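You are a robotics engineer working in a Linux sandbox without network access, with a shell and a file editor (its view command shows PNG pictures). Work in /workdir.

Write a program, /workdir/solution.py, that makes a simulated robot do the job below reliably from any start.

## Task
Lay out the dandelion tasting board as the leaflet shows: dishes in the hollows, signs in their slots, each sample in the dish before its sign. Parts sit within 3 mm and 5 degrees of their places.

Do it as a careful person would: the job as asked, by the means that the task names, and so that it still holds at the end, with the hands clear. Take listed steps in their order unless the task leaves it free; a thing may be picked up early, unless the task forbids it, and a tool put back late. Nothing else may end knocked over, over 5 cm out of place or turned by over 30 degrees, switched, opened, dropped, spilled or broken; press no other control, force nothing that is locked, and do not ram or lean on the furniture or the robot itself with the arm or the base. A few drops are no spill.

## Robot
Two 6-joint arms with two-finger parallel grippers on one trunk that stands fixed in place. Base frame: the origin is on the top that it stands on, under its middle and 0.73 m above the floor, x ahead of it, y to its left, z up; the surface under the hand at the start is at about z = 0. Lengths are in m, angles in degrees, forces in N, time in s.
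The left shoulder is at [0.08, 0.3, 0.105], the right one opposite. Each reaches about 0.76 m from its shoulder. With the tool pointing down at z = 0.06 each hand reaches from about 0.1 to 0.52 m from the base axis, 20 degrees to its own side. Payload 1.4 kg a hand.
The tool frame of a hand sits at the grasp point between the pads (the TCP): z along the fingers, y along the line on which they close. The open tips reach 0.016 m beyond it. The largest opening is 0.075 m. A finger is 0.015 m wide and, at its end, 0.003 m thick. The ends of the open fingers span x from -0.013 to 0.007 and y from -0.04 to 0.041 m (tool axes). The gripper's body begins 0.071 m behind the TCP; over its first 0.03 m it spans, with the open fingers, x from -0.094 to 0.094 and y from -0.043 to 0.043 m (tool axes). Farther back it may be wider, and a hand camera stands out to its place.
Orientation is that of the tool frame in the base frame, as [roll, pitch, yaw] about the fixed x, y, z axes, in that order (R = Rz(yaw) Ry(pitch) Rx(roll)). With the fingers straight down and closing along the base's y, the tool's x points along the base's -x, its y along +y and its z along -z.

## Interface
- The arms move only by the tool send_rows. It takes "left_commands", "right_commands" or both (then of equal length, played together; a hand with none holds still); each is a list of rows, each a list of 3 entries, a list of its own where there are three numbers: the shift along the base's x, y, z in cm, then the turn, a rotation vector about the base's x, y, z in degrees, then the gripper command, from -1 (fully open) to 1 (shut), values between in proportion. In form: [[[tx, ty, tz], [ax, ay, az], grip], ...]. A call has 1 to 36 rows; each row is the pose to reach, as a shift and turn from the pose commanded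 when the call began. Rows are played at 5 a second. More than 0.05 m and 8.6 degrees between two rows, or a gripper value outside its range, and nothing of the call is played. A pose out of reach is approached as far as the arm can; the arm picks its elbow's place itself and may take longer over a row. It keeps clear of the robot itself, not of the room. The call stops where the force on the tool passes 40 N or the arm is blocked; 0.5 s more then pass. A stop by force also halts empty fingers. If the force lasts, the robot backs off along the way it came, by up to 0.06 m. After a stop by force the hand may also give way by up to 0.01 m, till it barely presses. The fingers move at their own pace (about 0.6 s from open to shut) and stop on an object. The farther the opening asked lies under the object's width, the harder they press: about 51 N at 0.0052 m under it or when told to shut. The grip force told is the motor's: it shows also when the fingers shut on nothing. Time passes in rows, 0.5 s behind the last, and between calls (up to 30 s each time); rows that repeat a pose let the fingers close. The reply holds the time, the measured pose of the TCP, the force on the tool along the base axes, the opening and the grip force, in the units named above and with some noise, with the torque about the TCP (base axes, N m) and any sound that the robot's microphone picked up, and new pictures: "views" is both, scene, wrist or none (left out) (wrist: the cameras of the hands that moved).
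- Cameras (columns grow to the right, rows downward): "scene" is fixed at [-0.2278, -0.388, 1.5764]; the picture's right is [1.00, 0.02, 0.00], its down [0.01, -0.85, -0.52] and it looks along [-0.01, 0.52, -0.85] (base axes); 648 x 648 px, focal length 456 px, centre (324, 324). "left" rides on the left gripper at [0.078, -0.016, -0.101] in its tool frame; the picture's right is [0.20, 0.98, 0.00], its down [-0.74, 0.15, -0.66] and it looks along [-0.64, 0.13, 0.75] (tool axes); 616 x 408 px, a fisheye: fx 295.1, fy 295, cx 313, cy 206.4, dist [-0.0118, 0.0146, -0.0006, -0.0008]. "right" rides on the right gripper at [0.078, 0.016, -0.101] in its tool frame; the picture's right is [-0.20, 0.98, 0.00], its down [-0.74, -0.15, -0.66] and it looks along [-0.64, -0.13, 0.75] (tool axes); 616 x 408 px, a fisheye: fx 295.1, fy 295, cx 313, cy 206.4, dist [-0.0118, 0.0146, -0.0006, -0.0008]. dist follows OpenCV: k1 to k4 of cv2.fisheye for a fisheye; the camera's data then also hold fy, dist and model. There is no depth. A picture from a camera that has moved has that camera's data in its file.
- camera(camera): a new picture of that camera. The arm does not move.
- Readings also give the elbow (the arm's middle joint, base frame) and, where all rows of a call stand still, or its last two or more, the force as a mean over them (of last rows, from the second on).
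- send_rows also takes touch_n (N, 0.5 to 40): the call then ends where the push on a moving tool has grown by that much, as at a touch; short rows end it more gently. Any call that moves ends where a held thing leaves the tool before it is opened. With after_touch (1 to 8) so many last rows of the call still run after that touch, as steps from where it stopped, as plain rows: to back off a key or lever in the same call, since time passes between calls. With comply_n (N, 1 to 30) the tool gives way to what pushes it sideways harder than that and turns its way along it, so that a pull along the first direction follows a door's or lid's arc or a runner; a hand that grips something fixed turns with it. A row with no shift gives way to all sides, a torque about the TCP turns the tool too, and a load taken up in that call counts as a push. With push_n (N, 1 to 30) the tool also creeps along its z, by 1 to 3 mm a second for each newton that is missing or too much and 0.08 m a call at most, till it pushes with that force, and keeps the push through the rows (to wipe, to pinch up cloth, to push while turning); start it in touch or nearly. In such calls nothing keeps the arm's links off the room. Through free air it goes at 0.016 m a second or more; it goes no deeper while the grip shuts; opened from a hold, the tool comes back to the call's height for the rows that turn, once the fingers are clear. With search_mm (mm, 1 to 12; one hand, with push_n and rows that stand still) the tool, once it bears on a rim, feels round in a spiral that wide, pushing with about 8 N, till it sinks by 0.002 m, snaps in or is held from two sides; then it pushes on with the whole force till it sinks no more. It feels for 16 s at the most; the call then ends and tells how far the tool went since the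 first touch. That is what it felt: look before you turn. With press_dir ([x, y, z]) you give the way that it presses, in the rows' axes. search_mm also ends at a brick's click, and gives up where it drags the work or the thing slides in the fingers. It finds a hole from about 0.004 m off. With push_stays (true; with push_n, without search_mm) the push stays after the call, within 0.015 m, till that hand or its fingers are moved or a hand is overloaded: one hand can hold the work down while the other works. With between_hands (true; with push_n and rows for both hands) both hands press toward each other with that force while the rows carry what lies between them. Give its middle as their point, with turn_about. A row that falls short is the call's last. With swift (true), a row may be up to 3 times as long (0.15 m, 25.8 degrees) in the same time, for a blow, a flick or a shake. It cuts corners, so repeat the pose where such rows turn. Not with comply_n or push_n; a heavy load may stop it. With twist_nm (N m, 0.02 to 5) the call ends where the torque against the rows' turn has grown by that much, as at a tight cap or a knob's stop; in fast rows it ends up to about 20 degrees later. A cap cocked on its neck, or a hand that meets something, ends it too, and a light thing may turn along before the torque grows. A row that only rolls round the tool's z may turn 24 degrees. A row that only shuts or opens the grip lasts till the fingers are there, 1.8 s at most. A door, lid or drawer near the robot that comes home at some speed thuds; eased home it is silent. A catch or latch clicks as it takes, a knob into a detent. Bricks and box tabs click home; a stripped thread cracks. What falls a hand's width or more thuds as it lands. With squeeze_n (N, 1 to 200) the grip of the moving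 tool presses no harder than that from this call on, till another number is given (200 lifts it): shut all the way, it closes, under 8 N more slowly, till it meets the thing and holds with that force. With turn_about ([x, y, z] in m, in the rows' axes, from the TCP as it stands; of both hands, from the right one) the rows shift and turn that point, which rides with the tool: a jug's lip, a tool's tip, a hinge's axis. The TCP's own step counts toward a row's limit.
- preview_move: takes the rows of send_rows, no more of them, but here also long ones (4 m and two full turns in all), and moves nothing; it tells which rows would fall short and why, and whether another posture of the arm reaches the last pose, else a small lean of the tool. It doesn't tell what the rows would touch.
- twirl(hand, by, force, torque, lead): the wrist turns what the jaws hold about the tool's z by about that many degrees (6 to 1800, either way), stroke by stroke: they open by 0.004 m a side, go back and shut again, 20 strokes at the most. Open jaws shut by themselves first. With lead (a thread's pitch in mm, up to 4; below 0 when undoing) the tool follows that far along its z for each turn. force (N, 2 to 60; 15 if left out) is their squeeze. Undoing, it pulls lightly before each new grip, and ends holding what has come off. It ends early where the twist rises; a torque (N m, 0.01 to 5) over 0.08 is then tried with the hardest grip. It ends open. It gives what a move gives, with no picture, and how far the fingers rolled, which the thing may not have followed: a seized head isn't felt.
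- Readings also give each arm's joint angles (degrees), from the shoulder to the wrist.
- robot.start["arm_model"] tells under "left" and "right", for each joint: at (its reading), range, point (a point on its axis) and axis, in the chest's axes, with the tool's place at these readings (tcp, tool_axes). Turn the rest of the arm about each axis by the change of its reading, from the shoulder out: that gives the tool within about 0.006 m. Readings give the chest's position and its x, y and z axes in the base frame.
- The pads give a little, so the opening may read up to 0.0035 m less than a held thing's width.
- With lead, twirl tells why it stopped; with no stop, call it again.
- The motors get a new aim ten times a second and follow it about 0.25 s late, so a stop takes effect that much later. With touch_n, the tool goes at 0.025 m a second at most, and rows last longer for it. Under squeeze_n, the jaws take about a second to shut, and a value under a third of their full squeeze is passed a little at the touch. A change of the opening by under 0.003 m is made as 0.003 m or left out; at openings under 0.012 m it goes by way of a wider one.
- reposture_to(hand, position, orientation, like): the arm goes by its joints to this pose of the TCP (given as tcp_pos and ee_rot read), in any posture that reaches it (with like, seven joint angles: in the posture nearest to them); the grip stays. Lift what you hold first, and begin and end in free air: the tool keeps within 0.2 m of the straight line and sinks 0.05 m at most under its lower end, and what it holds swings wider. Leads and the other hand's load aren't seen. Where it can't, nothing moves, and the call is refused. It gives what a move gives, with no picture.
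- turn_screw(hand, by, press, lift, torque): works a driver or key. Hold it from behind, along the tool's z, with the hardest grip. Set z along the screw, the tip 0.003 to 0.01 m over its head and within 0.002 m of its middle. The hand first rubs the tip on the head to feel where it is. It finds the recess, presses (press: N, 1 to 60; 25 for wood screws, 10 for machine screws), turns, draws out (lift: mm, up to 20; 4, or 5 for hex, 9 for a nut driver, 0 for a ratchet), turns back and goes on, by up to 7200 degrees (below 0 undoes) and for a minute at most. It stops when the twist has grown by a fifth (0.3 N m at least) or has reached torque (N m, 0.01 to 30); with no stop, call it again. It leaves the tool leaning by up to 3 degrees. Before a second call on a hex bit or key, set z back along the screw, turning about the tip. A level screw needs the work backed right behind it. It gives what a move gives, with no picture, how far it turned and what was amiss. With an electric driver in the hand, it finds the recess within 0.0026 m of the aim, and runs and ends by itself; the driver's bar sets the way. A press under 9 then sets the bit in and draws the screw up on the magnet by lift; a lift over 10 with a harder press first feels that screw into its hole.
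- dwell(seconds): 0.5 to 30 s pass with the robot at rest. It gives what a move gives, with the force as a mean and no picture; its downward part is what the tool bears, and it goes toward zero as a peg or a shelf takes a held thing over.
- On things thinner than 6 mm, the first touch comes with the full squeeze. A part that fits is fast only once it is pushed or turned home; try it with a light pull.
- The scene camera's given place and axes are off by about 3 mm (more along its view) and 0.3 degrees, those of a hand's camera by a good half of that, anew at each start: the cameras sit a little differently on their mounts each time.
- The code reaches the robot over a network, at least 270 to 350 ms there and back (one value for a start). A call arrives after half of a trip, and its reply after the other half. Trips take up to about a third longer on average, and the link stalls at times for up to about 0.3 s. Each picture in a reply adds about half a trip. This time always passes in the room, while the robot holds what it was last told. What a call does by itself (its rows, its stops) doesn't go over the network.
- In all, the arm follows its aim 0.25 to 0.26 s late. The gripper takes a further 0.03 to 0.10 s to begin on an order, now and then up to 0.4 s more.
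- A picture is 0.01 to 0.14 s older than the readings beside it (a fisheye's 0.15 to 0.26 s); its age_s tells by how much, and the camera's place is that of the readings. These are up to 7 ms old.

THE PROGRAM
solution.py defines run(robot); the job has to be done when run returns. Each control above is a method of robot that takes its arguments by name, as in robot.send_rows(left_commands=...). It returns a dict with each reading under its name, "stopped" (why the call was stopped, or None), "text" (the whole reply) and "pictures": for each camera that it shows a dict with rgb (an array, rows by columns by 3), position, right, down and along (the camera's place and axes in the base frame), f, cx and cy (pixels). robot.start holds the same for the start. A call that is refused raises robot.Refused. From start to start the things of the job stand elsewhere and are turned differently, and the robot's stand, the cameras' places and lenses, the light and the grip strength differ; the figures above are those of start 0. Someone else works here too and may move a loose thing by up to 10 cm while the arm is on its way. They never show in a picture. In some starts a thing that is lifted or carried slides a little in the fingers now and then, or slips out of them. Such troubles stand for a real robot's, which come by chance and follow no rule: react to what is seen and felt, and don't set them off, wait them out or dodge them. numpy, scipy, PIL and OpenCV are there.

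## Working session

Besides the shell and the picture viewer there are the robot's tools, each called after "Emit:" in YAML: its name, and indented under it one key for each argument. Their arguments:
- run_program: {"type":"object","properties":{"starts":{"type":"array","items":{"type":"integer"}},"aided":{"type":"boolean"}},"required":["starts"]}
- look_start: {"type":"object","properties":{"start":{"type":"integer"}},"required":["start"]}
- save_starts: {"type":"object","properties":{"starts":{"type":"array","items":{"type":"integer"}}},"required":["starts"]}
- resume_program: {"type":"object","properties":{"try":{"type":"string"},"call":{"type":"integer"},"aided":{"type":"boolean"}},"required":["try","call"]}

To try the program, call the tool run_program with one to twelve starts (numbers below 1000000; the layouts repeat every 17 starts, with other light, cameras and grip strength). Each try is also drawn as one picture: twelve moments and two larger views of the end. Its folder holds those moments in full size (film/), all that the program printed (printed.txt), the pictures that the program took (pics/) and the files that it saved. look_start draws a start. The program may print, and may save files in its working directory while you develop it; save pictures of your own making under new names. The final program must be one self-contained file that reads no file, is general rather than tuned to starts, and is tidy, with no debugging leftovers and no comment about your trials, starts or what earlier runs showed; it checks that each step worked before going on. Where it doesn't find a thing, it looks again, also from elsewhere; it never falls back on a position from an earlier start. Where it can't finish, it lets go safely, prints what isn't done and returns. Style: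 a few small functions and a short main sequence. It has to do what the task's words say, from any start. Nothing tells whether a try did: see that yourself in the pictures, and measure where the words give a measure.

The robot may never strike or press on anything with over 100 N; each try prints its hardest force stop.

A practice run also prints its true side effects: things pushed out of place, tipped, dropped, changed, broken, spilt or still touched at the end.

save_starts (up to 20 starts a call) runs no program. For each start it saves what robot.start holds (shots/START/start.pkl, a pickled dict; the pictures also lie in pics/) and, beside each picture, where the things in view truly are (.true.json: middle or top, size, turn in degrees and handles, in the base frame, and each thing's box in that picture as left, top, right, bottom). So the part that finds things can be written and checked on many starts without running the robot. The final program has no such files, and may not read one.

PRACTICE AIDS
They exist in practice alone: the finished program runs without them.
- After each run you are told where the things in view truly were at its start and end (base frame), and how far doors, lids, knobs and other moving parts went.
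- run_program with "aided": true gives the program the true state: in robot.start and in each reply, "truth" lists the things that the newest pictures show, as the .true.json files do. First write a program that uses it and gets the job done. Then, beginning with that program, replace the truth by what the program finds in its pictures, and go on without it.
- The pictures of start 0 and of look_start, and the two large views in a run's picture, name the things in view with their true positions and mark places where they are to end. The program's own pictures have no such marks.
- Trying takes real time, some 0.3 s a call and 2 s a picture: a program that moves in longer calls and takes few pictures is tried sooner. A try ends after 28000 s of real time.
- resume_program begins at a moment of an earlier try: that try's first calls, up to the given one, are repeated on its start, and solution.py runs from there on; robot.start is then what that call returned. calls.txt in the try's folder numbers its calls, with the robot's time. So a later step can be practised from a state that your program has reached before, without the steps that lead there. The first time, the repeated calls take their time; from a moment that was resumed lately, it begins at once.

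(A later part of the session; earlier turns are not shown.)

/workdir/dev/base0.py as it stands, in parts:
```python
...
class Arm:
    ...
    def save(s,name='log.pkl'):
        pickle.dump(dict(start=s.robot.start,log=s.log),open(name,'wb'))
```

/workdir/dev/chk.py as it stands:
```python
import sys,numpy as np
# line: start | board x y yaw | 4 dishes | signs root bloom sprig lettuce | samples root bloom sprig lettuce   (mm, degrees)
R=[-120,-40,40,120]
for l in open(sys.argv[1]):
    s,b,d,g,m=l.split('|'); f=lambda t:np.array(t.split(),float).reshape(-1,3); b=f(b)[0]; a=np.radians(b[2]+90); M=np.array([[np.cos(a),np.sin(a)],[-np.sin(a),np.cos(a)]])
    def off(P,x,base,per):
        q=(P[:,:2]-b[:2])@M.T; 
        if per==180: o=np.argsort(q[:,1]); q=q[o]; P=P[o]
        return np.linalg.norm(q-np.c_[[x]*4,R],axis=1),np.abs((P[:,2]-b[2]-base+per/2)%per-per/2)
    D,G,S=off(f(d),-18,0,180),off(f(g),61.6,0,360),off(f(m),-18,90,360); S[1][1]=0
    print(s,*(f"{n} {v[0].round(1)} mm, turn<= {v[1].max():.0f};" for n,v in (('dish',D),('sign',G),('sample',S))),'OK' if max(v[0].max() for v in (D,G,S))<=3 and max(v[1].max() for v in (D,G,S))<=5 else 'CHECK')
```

Emit:
run_program:
  starts: [420,421,422,423,424,425,426,437,450,454]
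  aided: false

```text
start 420: the program ran to its end; ended at 1070 s after 315 calls; force stops 0; side effects: none; picture: runs/037_start420/film.png
truly, at the start (base frame, m): tasting board middle [0.385, 0.225, 0.013], turned -91.0 degrees; tasting dish middle [0.188, 0.427, 0.011], turned -53.0 degrees; lettuce sign middle [0.493, -0.112, 0.038], turned -70.0 degrees; lettuce heart middle [0.157, 0.04, 0.014], turned 19.0 degrees; tasting dish middle [0.302, 0.527, 0.011], turned -83.0 degrees; leaf sign middle [0.525, -0.036, 0.038], turned -70.0 degrees; dandelion leaf sprig middle [0.254, 0.285, 0.01], turned -94.0 degrees; tasting dish middle [0.415, 0.443, 0.011], turned -90.0 degrees; flower sign middle [0.545, -0.092, 0.038], turned -70.0 degrees; dandelion bloom middle [0.284, -0.001, 0.009], turned -57.0 degrees; tasting dish middle [0.449, 0.521, 0.011], turned -97.0 degrees; root sign middle [0.472, -0.055, 0.038], turned -70.0 degrees; root stick middle [0.214, 0.155, 0.01], turned 103.0 degrees; mill hopper middle [0.452, -0.355, 0.023], turned -90.0 degrees; spindle cap middle [0.377, -0.235, 0.009], turned -90.0 degrees; grounds drawer middle [0.298, -0.346, 0.024], turned -86.0 degrees
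truly, at the end (base frame, m): tasting board middle [0.385, 0.225, 0.013], turned -91.0 degrees; tasting dish middle [0.364, 0.105, 0.031], turned -91.0 degrees; lettuce sign middle [0.45, 0.343, 0.042], turned -91.0 degrees; lettuce heart middle [0.369, 0.346, 0.038], turned -1.0 degrees; tasting dish middle [0.366, 0.185, 0.031], turned -91.0 degrees; leaf sign middle [0.449, 0.263, 0.042], turned -91.0 degrees; dandelion leaf sprig middle [0.368, 0.266, 0.034], turned -2.0 degrees; tasting dish middle [0.368, 0.265, 0.031], turned -91.0 degrees; flower sign middle [0.446, 0.183, 0.042], turned -91.0 degrees; dandelion bloom middle [0.366, 0.185, 0.033], turned -89.0 degrees; tasting dish middle [0.37, 0.346, 0.031], turned -92.0 degrees; root sign middle [0.445, 0.103, 0.042], turned -91.0 degrees; root stick middle [0.364, 0.105, 0.034], turned -1.0 degrees; mill hopper middle [0.452, -0.355, 0.023], turned -90.0 degrees; spindle cap middle [0.377, -0.235, 0.009], turned -90.0 degrees; grounds drawer middle [0.298, -0.346, 0.024], turned -86.0 degrees
Trying again: the fingers do not get down beside the sprig sign
The board is laid out.

start 421: the program ran to its end; ended at 1051 s after 311 calls; force stops 0; side effects: none; picture: runs/037_start421/film.png
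truly, at the start (base frame, m): tasting board middle [0.426, 0.321, 0.013], turned -90.0 degrees; tasting dish middle [0.197, 0.527, 0.011], turned -116.0 degrees; lettuce sign middle [0.384, 0.041, 0.038], turned -102.0 degrees; lettuce heart middle [0.237, 0.032, 0.014], turned -8.0 degrees; tasting dish middle [0.266, 0.626, 0.011], turned -84.0 degrees; leaf sign middle [0.452, 0.088, 0.038], turned -102.0 degrees; dandelion leaf sprig middle [0.303, 0.455, 0.01], turned -93.0 degrees; tasting dish middle [0.431, 0.551, 0.011], turned -78.0 degrees; flower sign middle [0.439, 0.029, 0.038], turned -102.0 degrees; dandelion bloom middle [0.227, 0.197, 0.009], turned -99.0 degrees; tasting dish middle [0.521, 0.633, 0.011], turned -86.0 degrees; root sign middle [0.397, 0.1, 0.038], turned -102.0 degrees; root stick middle [0.288, 0.221, 0.01], turned 73.0 degrees; mill hopper middle [0.452, -0.255, 0.023], turned -90.0 degrees; grounds drawer middle [0.298, -0.246, 0.024], turned -86.0 degrees; spindle cap middle [0.377, -0.135, 0.009], turned -90.0 degrees
truly, at the end (base frame, m): tasting board middle [0.426, 0.321, 0.013], turned -90.0 degrees; tasting dish middle [0.407, 0.281, 0.031], turned -90.0 degrees; lettuce sign middle [0.488, 0.44, 0.042], turned -91.0 degrees; lettuce heart middle [0.406, 0.441, 0.038], turned -1.0 degrees; tasting dish middle [0.406, 0.202, 0.031], turned -90.0 degrees; leaf sign middle [0.488, 0.36, 0.042], turned -91.0 degrees; dandelion leaf sprig middle [0.408, 0.361, 0.034], turned 2.0 degrees; tasting dish middle [0.408, 0.361, 0.031], turned -90.0 degrees; flower sign middle [0.488, 0.281, 0.042], turned -90.0 degrees; dandelion bloom middle [0.406, 0.282, 0.033], turned -163.0 degrees; tasting dish middle [0.407, 0.441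, 0.031], turned -90.0 degrees; root sign middle [0.488, 0.2, 0.042], turned -90.0 degrees; root stick middle [0.408, 0.201, 0.034], turned 0.0 degrees; mill hopper middle [0.452, -0.255, 0.023], turned -90.0 degrees; grounds drawer middle [0.298, -0.246, 0.024], turned -86.0 degrees; spindle cap middle [0.377, -0.135, 0.009], turned -90.0 degrees
The board is laid out.

start 422: the program ran to its end; ended at 952 s after 280 calls; force stops 0; side effects: none; picture: runs/037_start422/film.png
truly, at the start (base frame, m): tasting board middle [0.388, 0.361, 0.013], turned -89.0 degrees; tasting dish middle [0.226, 0.596, 0.011], turned -69.0 degrees; lettuce sign middle [0.393, 0.033, 0.038], turned -85.0 degrees; lettuce heart middle [0.206, 0.09, 0.014], turned -9.0 degrees; tasting dish middle [0.302, 0.704, 0.011], turned -100.0 degrees; leaf sign middle [0.444, 0.097, 0.038], turned -85.0 degrees; dandelion leaf sprig middle [0.239, 0.464, 0.01], turned -85.0 degrees; tasting dish middle [0.506, 0.612, 0.011], turned -91.0 degrees; flower sign middle [0.449, 0.037, 0.038], turned -85.0 degrees; dandelion bloom middle [0.296, 0.109, 0.009], turned -129.0 degrees; tasting dish middle [0.375, 0.618, 0.011], turned -98.0 degrees; root sign middle [0.389, 0.092, 0.038], turned -85.0 degrees; root stick middle [0.226, 0.344, 0.01], turned 114.0 degrees; mill hopper middle [0.452, -0.205, 0.023], turned -90.0 degrees; grounds drawer middle [0.298, -0.196, 0.024], turned -86.0 degrees; burr spindle middle [0.447, -0.505, 0.073], turned -90.0 degrees
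truly, at the end (base frame, m): tasting board middle [0.388, 0.361, 0.013], turned -89.0 degrees; tasting dish middle [0.37, 0.241, 0.031], turned -89.0 degrees; lettuce sign middle [0.448, 0.482, 0.042], turned -90.0 degrees; lettuce heart middle [0.368, 0.481, 0.038], turned 1.0 degrees; tasting dish middle [0.368, 0.402, 0.031], turned 91.0 degrees; leaf sign middle [0.449, 0.402, 0.042], turned -90.0 degrees; dandelion leaf sprig middle [0.368, 0.402, 0.034], turned 1.0 degrees; tasting dish middle [0.369, 0.482, 0.031], turned -89.0 degrees; flower sign middle [0.451, 0.322, 0.042], turned -89.0 degrees; dandelion bloom middle [0.371, 0.322, 0.033], turned 5.0 degrees; tasting dish middle [0.369, 0.321, 0.031], turned -89.0 degrees; root sign middle [0.451, 0.242, 0.042], turned -90.0 degrees; root stick middle [0.371, 0.241, 0.034], turned 1.0 degrees; mill hopper middle [0.452, -0.205, 0.023], turned -90.0 degrees; grounds drawer middle [0.298, -0.196, 0.024], turned -86.0 degrees; burr spindle middle [0.447, -0.505, 0.073], turned -90.0 degrees
The board is laid out.

start 423: the program ran to its end; ended at 1025 s after 297 calls; force stops 0; side effects: none; picture: runs/037_start423/film.png
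truly, at the start (base frame, m): tasting board middle [0.393, 0.376, 0.013], turned -90.0 degrees; tasting dish middle [0.178, 0.565, 0.011], turned -84.0 degrees; lettuce sign middle [0.432, 0.022, 0.038], turned -70.0 degrees; lettuce heart middle [0.291, 0.035, 0.014], turned 26.0 degrees; tasting dish middle [0.294, 0.655, 0.011], turned -106.0 degrees; leaf sign middle [0.464, 0.098, 0.038], turned -70.0 degrees; dandelion leaf sprig middle [0.19, 0.424, 0.01], turned -52.0 degrees; tasting dish middle [0.464, 0.606, 0.011], turned -83.0 degrees; flower sign middle [0.485, 0.042, 0.038], turned -70.0 degrees; dandelion bloom middle [0.284, 0.12, 0.009], turned -122.0 degrees; tasting dish middle [0.516, 0.71, 0.011], turned -58.0 degrees; root sign middle [0.412, 0.079, 0.038], turned -70.0 degrees; root stick middle [0.261, 0.323, 0.01], turned 83.0 degrees; mill hopper middle [0.452, -0.205, 0.023], turned -90.0 degrees; grounds drawer middle [0.298, -0.196, 0.024], turned -86.0 degrees; burr spindle middle [0.447, -0.505, 0.073], turned -90.0 degrees
truly, at the end (base frame, m): tasting board middle [0.393, 0.376, 0.013], turned -90.0 degrees; tasting dish middle [0.375, 0.256, 0.031], turned -90.0 degrees; lettuce sign middle [0.455, 0.497, 0.042], turned -90.0 degrees; lettuce heart middle [0.375, 0.497, 0.038], turned 0.0 degrees; tasting dish middle [0.375, 0.336, 0.031], turned -90.0 degrees; leaf sign middle [0.455, 0.417, 0.042], turned -91.0 degrees; dandelion leaf sprig middle [0.376, 0.416, 0.034], turned 1.0 degrees; tasting dish middle [0.375, 0.416, 0.031], turned -89.0 degrees; flower sign middle [0.455, 0.336, 0.042], turned -91.0 degrees; dandelion bloom middle [0.376, 0.336, 0.033], turned 16.0 degrees; tasting dish middle [0.374, 0.497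, 0.031], turned -90.0 degrees; root sign middle [0.455, 0.256, 0.042], turned -90.0 degrees; root stick middle [0.375, 0.256, 0.034], turned 0.0 degrees; mill hopper middle [0.452, -0.205, 0.023], turned -90.0 degrees; grounds drawer middle [0.298, -0.196, 0.024], turned -86.0 degrees; burr spindle middle [0.447, -0.505, 0.073], turned -90.0 degrees
The board is laid out.

start 424: the program ran to its end; ended at 992 s after 290 calls; force stops 0; side effects: none; picture: runs/037_start424/film.png
truly, at the start (base frame, m): tasting board middle [0.403, 0.32, 0.013], turned -93.0 degrees; tasting dish middle [0.283, 0.552, 0.011], turned -83.0 degrees; lettuce sign middle [0.389, 0.045, 0.038], turned -90.0 degrees; lettuce heart middle [0.241, 0.012, 0.014], turned 20.0 degrees; tasting dish middle [0.276, 0.664, 0.011], turned -94.0 degrees; leaf sign middle [0.445, 0.105, 0.038], turned -90.0 degrees; dandelion leaf sprig middle [0.24, 0.412, 0.01], turned -79.0 degrees; tasting dish middle [0.485, 0.545, 0.011], turned -85.0 degrees; flower sign middle [0.445, 0.045, 0.038], turned -90.0 degrees; dandelion bloom middle [0.315, 0.09, 0.009], turned -106.0 degrees; tasting dish middle [0.468, 0.663, 0.011], turned -95.0 degrees; root sign middle [0.389, 0.105, 0.038], turned -90.0 degrees; root stick middle [0.238, 0.285, 0.01], turned 72.0 degrees; mill hopper middle [0.452, -0.255, 0.023], turned -90.0 degrees; grounds drawer middle [0.298, -0.246, 0.024], turned -86.0 degrees; spindle cap middle [0.377, -0.135, 0.009], turned -90.0 degrees
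truly, at the end (base frame, m): tasting board middle [0.403, 0.32, 0.013], turned -93.0 degrees; tasting dish middle [0.379, 0.201, 0.031], turned -93.0 degrees; lettuce sign middle [0.47, 0.437, 0.042], turned -93.0 degrees; lettuce heart middle [0.39, 0.441, 0.038], turned -2.0 degrees; tasting dish middle [0.382, 0.28, 0.031], turned -93.0 degrees; leaf sign middle [0.466, 0.357, 0.042], turned -94.0 degrees; dandelion leaf sprig middle [0.387, 0.361, 0.034], turned -2.0 degrees; tasting dish middle [0.387, 0.361, 0.031], turned -93.0 degrees; flower sign middle [0.463, 0.277, 0.042], turned -93.0 degrees; dandelion bloom middle [0.383, 0.279, 0.033], turned 25.0 degrees; tasting dish middle [0.391, 0.441, 0.031], turned -92.0 degrees; root sign middle [0.458, 0.197, 0.042], turned -93.0 degrees; root stick middle [0.38, 0.2, 0.034], turned -3.0 degrees; mill hopper middle [0.452, -0.255, 0.023], turned -90.0 degrees; grounds drawer middle [0.298, -0.246, 0.024], turned -86.0 degrees; spindle cap middle [0.377, -0.135, 0.009], turned -90.0 degrees
The board is laid out.

start 425: the program ran to its end; ended at 1058 s after 318 calls; force stops 0; side effects: none; picture: runs/037_start425/film.png
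truly, at the start (base frame, m): tasting board middle [0.414, 0.311, 0.013], turned -81.0 degrees; tasting dish middle [0.248, 0.547, 0.011], turned -97.0 degrees; lettuce sign middle [0.438, -0.004, 0.038], turned -87.0 degrees; tasting dish middle [0.222, 0.635, 0.011], turned -105.0 degrees; leaf sign middle [0.491, 0.059, 0.038], turned -87.0 degrees; dandelion leaf sprig middle [0.228, 0.43, 0.01], turned -89.0 degrees; tasting dish middle [0.464, 0.556, 0.011], turned -83.0 degrees; flower sign middle [0.494, -0.001, 0.038], turned -87.0 degrees; dandelion bloom middle [0.311, 0.076, 0.009], turned -68.0 degrees; tasting dish middle [0.458, 0.67, 0.011], turned -79.0 degrees; root sign middle [0.435, 0.056, 0.038], turned -87.0 degrees; root stick middle [0.219, 0.25, 0.01], turned 72.0 degrees; mill hopper middle [0.452, -0.255, 0.023], turned -90.0 degrees; grounds drawer middle [0.298, -0.246, 0.024], turned -86.0 degrees; spindle cap middle [0.377, -0.135, 0.009], turned -90.0 degrees; spacer collar middle [0.287, -0.135, 0.008], turned -90.0 degrees
truly, at the end (base frame, m): tasting board middle [0.414, 0.311, 0.013], turned -81.0 degrees; tasting dish middle [0.414, 0.19, 0.031], turned -81.0 degrees; lettuce sign middle [0.458, 0.44, 0.042], turned -82.0 degrees; lettuce heart middle [0.378, 0.427, 0.038], turned 9.0 degrees; tasting dish middle [0.402, 0.269, 0.031], turned -81.0 degrees; leaf sign middle [0.47, 0.36, 0.042], turned -82.0 degrees; dandelion leaf sprig middle [0.39, 0.348, 0.034], turned 9.0 degrees; tasting dish middle [0.39, 0.347, 0.031], turned -81.0 degrees; flower sign middle [0.482, 0.281, 0.042], turned -82.0 degrees; dandelion bloom middle [0.403, 0.27, 0.033], turned -104.0 degrees; tasting dish middle [0.379, 0.427, 0.031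], turned -81.0 degrees; root sign middle [0.494, 0.202, 0.042], turned -82.0 degrees; root stick middle [0.414, 0.19, 0.034], turned 9.0 degrees; mill hopper middle [0.452, -0.255, 0.023], turned -90.0 degrees; grounds drawer middle [0.298, -0.246, 0.024], turned -86.0 degrees; spindle cap middle [0.377, -0.135, 0.009], turned -90.0 degrees
The board is laid out.

start 426: the program ran to its end; ended at 1058 s after 322 calls; force stops 0; side effects: none; picture: runs/037_start426/film.png
truly, at the start (base frame, m): tasting board middle [0.428, 0.309, 0.013], turned -86.0 degrees; tasting dish middle [0.284, 0.55, 0.011], turned -91.0 degrees; lettuce sign middle [0.419, 0.025, 0.038], turned -99.0 degrees; lettuce heart middle [0.334, 0.024, 0.014], turned -19.0 degrees; tasting dish middle [0.253, 0.646, 0.011], turned -94.0 degrees; leaf sign middle [0.484, 0.076, 0.038], turned -99.0 degrees; dandelion leaf sprig middle [0.263, 0.37, 0.01], turned -108.0 degrees; tasting dish middle [0.409, 0.545, 0.011], turned -71.0 degrees; flower sign middle [0.475, 0.017, 0.038], turned -99.0 degrees; dandelion bloom middle [0.24, 0.121, 0.009], turned -116.0 degrees; tasting dish middle [0.551, 0.603, 0.011], turned -85.0 degrees; root sign middle [0.428, 0.085, 0.038], turned -99.0 degrees; root stick middle [0.281, 0.207, 0.01], turned 95.0 degrees; mill hopper middle [0.452, -0.255, 0.023], turned -90.0 degrees; grounds drawer middle [0.298, -0.246, 0.024], turned -86.0 degrees; spindle cap middle [0.377, -0.135, 0.009], turned -90.0 degrees
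truly, at the end (base frame, m): tasting board middle [0.428, 0.309, 0.013], turned -86.0 degrees; tasting dish middle [0.416, 0.188, 0.031], turned -86.0 degrees; lettuce sign middle [0.482, 0.433, 0.042], turned -87.0 degrees; lettuce heart middle [0.403, 0.428, 0.038], turned 4.0 degrees; tasting dish middle [0.411, 0.268, 0.031], turned -86.0 degrees; leaf sign middle [0.487, 0.353, 0.042], turned -87.0 degrees; dandelion leaf sprig middle [0.406, 0.347, 0.034], turned 4.0 degrees; tasting dish middle [0.407, 0.348, 0.031], turned -86.0 degrees; flower sign middle [0.492, 0.273, 0.042], turned -86.0 degrees; dandelion bloom middle [0.412, 0.269, 0.033], turned -166.0 degrees; tasting dish middle [0.402, 0.428, 0.031], turned -87.0 degrees; root sign middle [0.498, 0.193, 0.042], turned -86.0 degrees; root stick middle [0.417, 0.188, 0.034], turned 3.0 degrees; mill hopper middle [0.452, -0.255, 0.023], turned -90.0 degrees; grounds drawer middle [0.298, -0.246, 0.024], turned -86.0 degrees; spindle cap middle [0.377, -0.135, 0.009], turned -90.0 degrees
The board is laid out.

start 437: the program ran to its end; ended at 1015 s after 304 calls; force stops 0; side effects: none; picture: runs/037_start437/film.png
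truly, at the start (base frame, m): tasting board middle [0.385, 0.225, 0.013], turned -91.0 degrees; tasting dish middle [0.188, 0.427, 0.011], turned -53.0 degrees; lettuce sign middle [0.493, -0.112, 0.038], turned -70.0 degrees; lettuce heart middle [0.157, 0.04, 0.014], turned 19.0 degrees; tasting dish middle [0.302, 0.527, 0.011], turned -83.0 degrees; leaf sign middle [0.525, -0.036, 0.038], turned -70.0 degrees; dandelion leaf sprig middle [0.254, 0.285, 0.01], turned -94.0 degrees; tasting dish middle [0.415, 0.443, 0.011], turned -90.0 degrees; flower sign middle [0.545, -0.092, 0.038], turned -70.0 degrees; dandelion bloom middle [0.284, -0.001, 0.009], turned -57.0 degrees; tasting dish middle [0.449, 0.521, 0.011], turned -97.0 degrees; root sign middle [0.472, -0.055, 0.038], turned -70.0 degrees; root stick middle [0.214, 0.155, 0.01], turned 103.0 degrees; mill hopper middle [0.452, -0.355, 0.023], turned -90.0 degrees; spindle cap middle [0.377, -0.235, 0.009], turned -90.0 degrees; grounds drawer middle [0.298, -0.346, 0.024], turned -86.0 degrees
truly, at the end (base frame, m): tasting board middle [0.385, 0.225, 0.013], turned -91.0 degrees; tasting dish middle [0.364, 0.105, 0.031], turned -91.0 degrees; lettuce sign middle [0.451, 0.343, 0.042], turned -92.0 degrees; lettuce heart middle [0.371, 0.345, 0.038], turned -1.0 degrees; tasting dish middle [0.366, 0.185, 0.031], turned -91.0 degrees; leaf sign middle [0.449, 0.263, 0.042], turned -92.0 degrees; dandelion leaf sprig middle [0.369, 0.266, 0.034], turned -1.0 degrees; tasting dish middle [0.368, 0.265, 0.031], turned -92.0 degrees; flower sign middle [0.446, 0.183, 0.042], turned -92.0 degrees; dandelion bloom middle [0.366, 0.186, 0.033], turned -92.0 degrees; tasting dish middle [0.371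, 0.346, 0.031], turned -91.0 degrees; root sign middle [0.445, 0.103, 0.042], turned -92.0 degrees; root stick middle [0.365, 0.106, 0.034], turned -1.0 degrees; mill hopper middle [0.452, -0.355, 0.023], turned -90.0 degrees; spindle cap middle [0.377, -0.235, 0.009], turned -90.0 degrees; grounds drawer middle [0.298, -0.346, 0.024], turned -86.0 degrees
The board is laid out.

start 450: the program ran to its end; ended at 1227 s after 403 calls; force stops 0; side effects: none; picture: runs/037_start450/film.png
truly, at the start (base frame, m): tasting board middle [0.344, 0.172, 0.013], turned -92.0 degrees; tasting dish middle [0.248, 0.399, 0.011], turned -86.0 degrees; lettuce sign middle [0.438, -0.113, 0.038], turned -95.0 degrees; lettuce heart middle [0.146, -0.123, 0.014], turned -42.0 degrees; tasting dish middle [0.195, 0.507, 0.011], turned -105.0 degrees; leaf sign middle [0.499, -0.058, 0.038], turned -95.0 degrees; dandelion leaf sprig middle [0.143, 0.216, 0.01], turned -88.0 degrees; tasting dish middle [0.37, 0.399, 0.011], turned -93.0 degrees; flower sign middle [0.494, -0.118, 0.038], turned -95.0 degrees; dandelion bloom middle [0.291, -0.069, 0.009], turned -93.0 degrees; tasting dish middle [0.349, 0.51, 0.011], turned -82.0 degrees; root sign middle [0.443, -0.054, 0.038], turned -95.0 degrees; root stick middle [0.2, 0.059, 0.01], turned 86.0 degrees; spindle cap middle [0.327, -0.285, 0.009], turned -90.0 degrees; mill hopper middle [0.402, -0.405, 0.023], turned -90.0 degrees; tasting leaflet middle [0.564, 0.215, 0.133], turned -86.0 degrees
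truly, at the end (base frame, m): tasting board middle [0.344, 0.172, 0.013], turned -92.0 degrees; tasting dish middle [0.32, 0.053, 0.031], turned -92.0 degrees; lettuce sign middle [0.411, 0.289, 0.042], turned -92.0 degrees; lettuce heart middle [0.331, 0.293, 0.038], turned -2.0 degrees; tasting dish middle [0.327, 0.213, 0.031], turned -92.0 degrees; leaf sign middle [0.408, 0.209, 0.042], turned -92.0 degrees; dandelion leaf sprig middle [0.328, 0.213, 0.034], turned -2.0 degrees; tasting dish middle [0.331, 0.293, 0.031], turned -92.0 degrees; flower sign middle [0.404, 0.129, 0.042], turned -93.0 degrees; dandelion bloom middle [0.324, 0.132, 0.033], turned -116.0 degrees; tasting dish middle [0.323, 0.132, 0.031], turned -92.0 degrees; root sign middle [0.401, 0.049, 0.042], turned -93.0 degrees; root stick middle [0.32, 0.052, 0.034], turned -2.0 degrees; spindle cap middle [0.327, -0.285, 0.009], turned -90.0 degrees; mill hopper middle [0.402, -0.405, 0.023], turned -90.0 degrees; spacer collar middle [0.237, -0.285, 0.008], turned -90.0 degrees
Trying again: the dish for the sprig is no longer where it was
The board is laid out.

start 454: the program ran to its end; ended at 1052 s after 314 calls; force stops 0; side effects: none; picture: runs/037_start454/film.png
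truly, at the start (base frame, m): tasting board middle [0.385, 0.225, 0.013], turned -91.0 degrees; tasting dish middle [0.188, 0.427, 0.011], turned -53.0 degrees; lettuce sign middle [0.493, -0.112, 0.038], turned -70.0 degrees; lettuce heart middle [0.157, 0.04, 0.014], turned 19.0 degrees; tasting dish middle [0.302, 0.527, 0.011], turned -83.0 degrees; leaf sign middle [0.525, -0.036, 0.038], turned -70.0 degrees; dandelion leaf sprig middle [0.254, 0.285, 0.01], turned -94.0 degrees; tasting dish middle [0.415, 0.443, 0.011], turned -90.0 degrees; flower sign middle [0.545, -0.092, 0.038], turned -70.0 degrees; dandelion bloom middle [0.284, -0.001, 0.009], turned -57.0 degrees; tasting dish middle [0.449, 0.521, 0.011], turned -97.0 degrees; root sign middle [0.472, -0.055, 0.038], turned -70.0 degrees; root stick middle [0.214, 0.155, 0.01], turned 103.0 degrees; mill hopper middle [0.452, -0.355, 0.023], turned -90.0 degrees; spindle cap middle [0.377, -0.235, 0.009], turned -90.0 degrees; grounds drawer middle [0.298, -0.346, 0.024], turned -86.0 degrees
truly, at the end (base frame, m): tasting board middle [0.385, 0.225, 0.013], turned -91.0 degrees; tasting dish middle [0.364, 0.106, 0.031], turned -91.0 degrees; lettuce sign middle [0.45, 0.343, 0.042], turned -93.0 degrees; lettuce heart middle [0.37, 0.345, 0.038], turned -2.0 degrees; tasting dish middle [0.366, 0.185, 0.031], turned -91.0 degrees; leaf sign middle [0.449, 0.263, 0.042], turned -92.0 degrees; dandelion leaf sprig middle [0.368, 0.266, 0.034], turned -2.0 degrees; tasting dish middle [0.368, 0.265, 0.031], turned -91.0 degrees; flower sign middle [0.446, 0.183, 0.042], turned -91.0 degrees; dandelion bloom middle [0.366, 0.185, 0.033], turned -101.0 degrees; tasting dish middle [0.37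, 0.346, 0.031], turned -91.0 degrees; root sign middle [0.445, 0.103, 0.042], turned -91.0 degrees; root stick middle [0.364, 0.106, 0.034], turned -2.0 degrees; mill hopper middle [0.452, -0.355, 0.023], turned -90.0 degrees; spindle cap middle [0.377, -0.235, 0.009], turned -90.0 degrees; grounds drawer middle [0.298, -0.346, 0.024], turned -86.0 degrees
The board is laid out.
```

```bash
cd /workdir/dev; cat > r37.txt <<'E'
420|385 225 -91|364 105 -91 366 185 -91 368 265 -91 370 346 -92|445 103 -91 446 183 -91 449 263 -91 450 343 -91|364 105 -1 366 185 -89 368 266 -2 369 346 -1
421|426 321 -90|407 281 -90 406 202 -90 408 361 -90 407 441 -90|488 200 -90 488 281 -90 488 360 -91 488 440 -91|408 201 0 406 282 -163 408 361 2 406 441 -1
422|388 361 -89|370 241 -89 368 402 91 369 482 -89 369 321 -89|451 242 -90 451 322 -89 449 402 -90 448 482 -90|371 241 1 371 322 5 368 402 1 368 481 1
423|393 376 -90|375 256 -90 375 336 -90 375 416 -89 374 497 -90|455 256 -90 455 336 -91 455 417 -91 455 497 -90|375 256 0 376 336 16 376 416 1 375 497 0
424|403 320 -93|379 201 -93 382 280 -93 387 361 -93 391 441 -92|458 197 -93 463 277 -93 466 357 -94 470 437 -93|380 200 -3 383 279 25 387 361 -2 390 441 -2
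425|414 311 -81|414 190 -81 402 269 -81 390 347 -81 379 427 -81|494 202 -82 482 281 -82 470 360 -82 458 440 -82|414 190 9 403 270 -104 390 348 9 378 427 9
426|428 309 -86|416 188 -86 411 268 -86 407 348 -86 402 428 -87|498 193 -86 492 273 -86 487 353 -87 482 433 -87|417 188 3 412 269 -166 406 347 4 403 428 4
437|385 225 -91|364 105 -91 366 185 -91 368 265 -92 371 346 -91|445 103 -92 446 183 -92 449 263 -92 451 343 -92|365 106 -1 366 186 -92 369 266 -1 371 345 -1
450|344 172 -92|320 53 -92 327 213 -92 331 293 -92 323 132 -92|401 49 -93 404 129 -93 408 209 -92 411 289 -92|320 52 -2 324 132 -116 328 213 -2 331 293 -2
454|385 225 -91|364 106 -91 366 185 -91 368 265 -91 370 346 -91|445 103 -91 446 183 -91 449 263 -92 450 343 -93|364 106 -2 366 185 -101 368 266 -2 370 345 -2
E
python3 chk.py r37.txt; python3 chk2.py r37.txt; md5sum ../solution.py
cd /workdir/runs; grep -h "Trying again" 03[67]_start*/printed.txt | cut -c1-90 | sed -E 's/row [0-9]+/row N/; s/dish for the [a-z]+/dish/' | sort | uniq -c
python3 - <<'E'
from PIL import Image, ImageDraw
import glob
D=sorted(glob.glob('03[67]_start*'))
W=Image.new('RGB',(400*5,265*4))
for k,d in enumerate(D):
    f=sorted(glob.glob(f'{d}/pics/*_left.png'))[-1]
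    im=Image.open(f).convert('RGB').resize((400,265)); ImageDraw.Draw(im).text((3,3),d[-3:],fill=(255,255,0)); W.paste(im,(400*(k%5),265*(k//5)))
W.save('/tmp/ends37.png')
E
```

```text
420 dish [1.  0.4 0.4 1.1] mm, turn<= 1; sign [1.1 0.9 1.9 1.6] mm, turn<= 0; sample [1.  0.4 0.8 0.7] mm, turn<= 1; OK
421 dish [2.2 1.  0.  1. ] mm, turn<= 0; sign [1.1 0.4 1.1 1.1] mm, turn<= 1; sample [0.  2.2 0.  2. ] mm, turn<= 2; OK
422 dish [2.1 1.7 1.9 1.7] mm, turn<= 0; sign [0.7 0.7 0.1 0.5] mm, turn<= 1; sample [1.1 1.3 1.9 0.3] mm, turn<= 0; OK
423 dish [0.  0.  0.  1.4] mm, turn<= 1; sign [0.4 0.4 1.1 1.1] mm, turn<= 1; sample [0. 1. 1. 1.] mm, turn<= 1; OK
424 dish [0.3 1.4 0.2 0.4] mm, turn<= 1; sign [0.2 0.6 0.7 0.9] mm, turn<= 1; sample [1.7 2.  0.2 1.3] mm, turn<= 1; OK
425 dish [1.  0.6 0.7 1.6] mm, turn<= 0; sign [0.4 0.9 1.4 2.1] mm, turn<= 1; sample [1.  1.4 0.3 0.6] mm, turn<= 0; OK
426 dish [2.4 1.8 0.4 0.6] mm, turn<= 1; sign [0.6 0.5 0.4 0.9] mm, turn<= 1; sample [1.4 1.4 1.4 1.4] mm, turn<= 1; OK
437 dish [1.  0.4 0.4 2. ] mm, turn<= 1; sign [1.1 0.9 1.9 2.5] mm, turn<= 1; sample [0.7 0.7 1.5 1.9] mm, turn<= 0; OK
450 dish [1.8 1.7 0.6 0.9] mm, turn<= 0; sign [1.  0.9 1.3 1.5] mm, turn<= 1; sample [2.  0.9 0.7 0.9] mm, turn<= 0; OK
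454 dish [1.1 0.4 0.4 1.1] mm, turn<= 0; sign [1.1 0.9 1.9 1.6] mm, turn<= 2; sample [1.1 0.4 0.8 1. ] mm, turn<= 1; OK
420 yaw -91.4 dish<=1.0 sign<=1.1 samples [0.6 0.5 1.  1.6] turn<=1 OK
421 yaw -90.2 dish<=2.0 sign<=1.0 samples [0.5 2.2 0.2 2.4] turn<=2 OK
422 yaw -89.4 dish<=1.6 sign<=1.2 samples [0.2 1.1 1.6 0.5] turn<=0 OK
423 yaw -89.9 dish<=1.2 sign<=0.7 samples [0.5 0.8 0.9 0.7] turn<=1 OK
424 yaw -92.8 dish<=1.2 sign<=0.7 samples [1.5 1.9 0.3 0.7] turn<=1 OK
425 yaw -81.4 dish<=1.3 sign<=1.1 samples [0.7 1.  0.7 0.7] turn<=0 OK
426 yaw -86.4 dish<=1.5 sign<=1.1 samples [0.6 1.1 1.6 0.8] turn<=1 OK
437 yaw -91.4 dish<=1.0 sign<=1.0 samples [1.  0.9 1.  0.5] turn<=0 OK
450 yaw -92.4 dish<=1.5 sign<=0.7 samples [1.2 0.7 0.5 0.6] turn<=0 OK
454 yaw -91.4 dish<=1.0 sign<=1.1 samples [1.  0.5 0.9 0.3] turn<=1 OK
dish mean [[-0.8, 0.2], [-0.8, -0.2], [-0.4, 0.0], [-0.2, 0.5]] sd [[0.5, 0.5], [0.4, 0.3], [0.4, 0.5], [0.6, 0.4]]
sign mean [[0.6, -0.2], [0.3, -0.1], [0.5, -0.1], [0.3, 0.1]] sd [[0.4, 0.2], [0.4, 0.2], [0.4, 0.3], [0.3, 0.4]]
sample mean [[-0.2, -0.0], [-0.2, 0.2], [-0.2, 0.3], [-0.5, 0.2]] sd [[0.6, 0.5], [0.7, 0.9], [0.7, 0.5], [0.8, 0.4]]
sample - half dish: mean [[0.22, -0.12], [0.23, 0.28], [-0.02, 0.32], [-0.38, -0.03]] sd [[0.6, 0.52], [0.75, 0.77], [0.63, 0.54], [0.76, 0.37]]
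sample - dish: mean [[0.61, -0.2], [0.62, 0.38], [0.2, 0.31], [-0.3, -0.3]] sd [[0.66, 0.6], [0.82, 0.63], [0.61, 0.63], [0.78, 0.46]]
bloom x [-0.5 -1.8  0.8  0.8  0.3  0.5 -0.4 -0.5 -0.4 -0.5] dish x [-0.5 -0.8 -1.3 -0.2 -0.8 -0.6 -1.4 -0.5 -1.3 -0.5]
5de034c50869d4a697d27aafa695748a  ../solution.py
      2 Trying again: stopped in row N (left hand): the held thing left the tool; the commanded po
      3 Trying again: the dish is no longer where it was
      1 Trying again: the fingers do not get down beside the sprig sign
```

View /tmp/ends37.png

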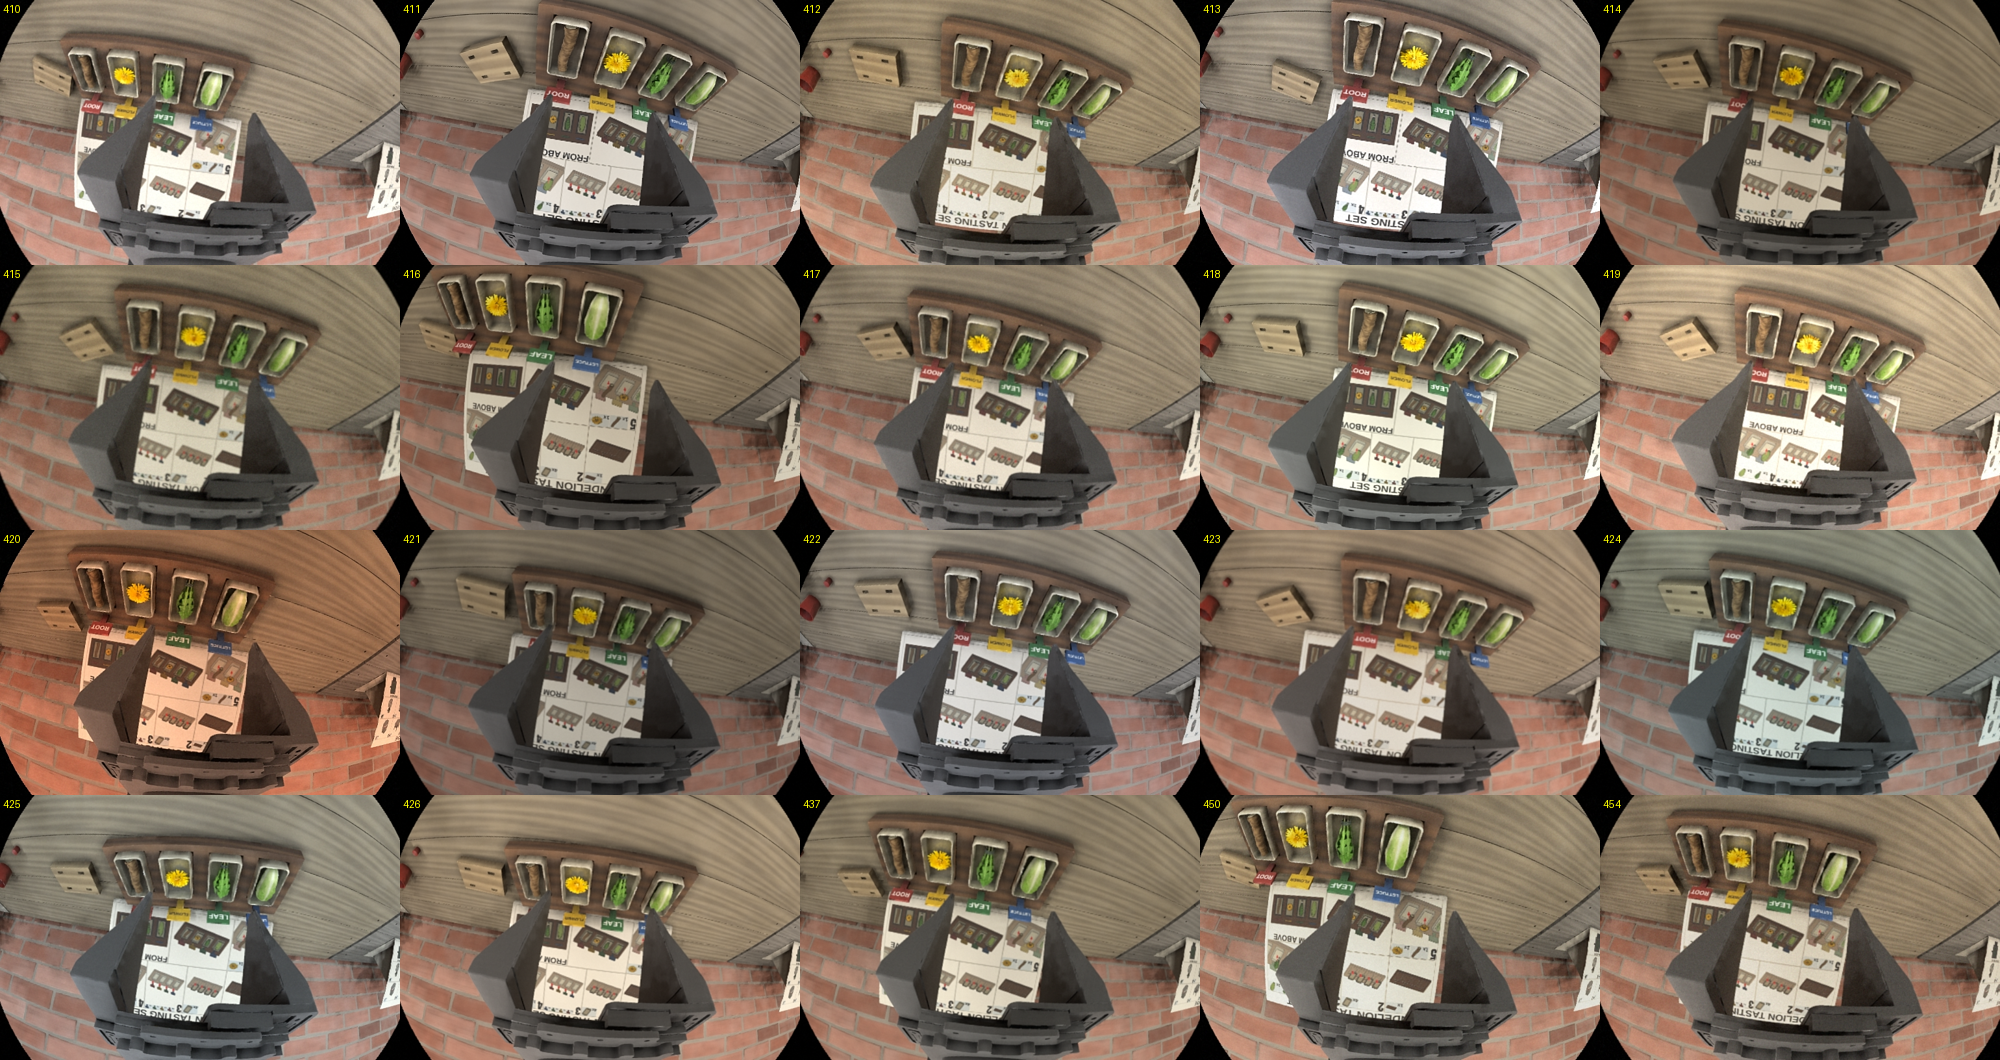

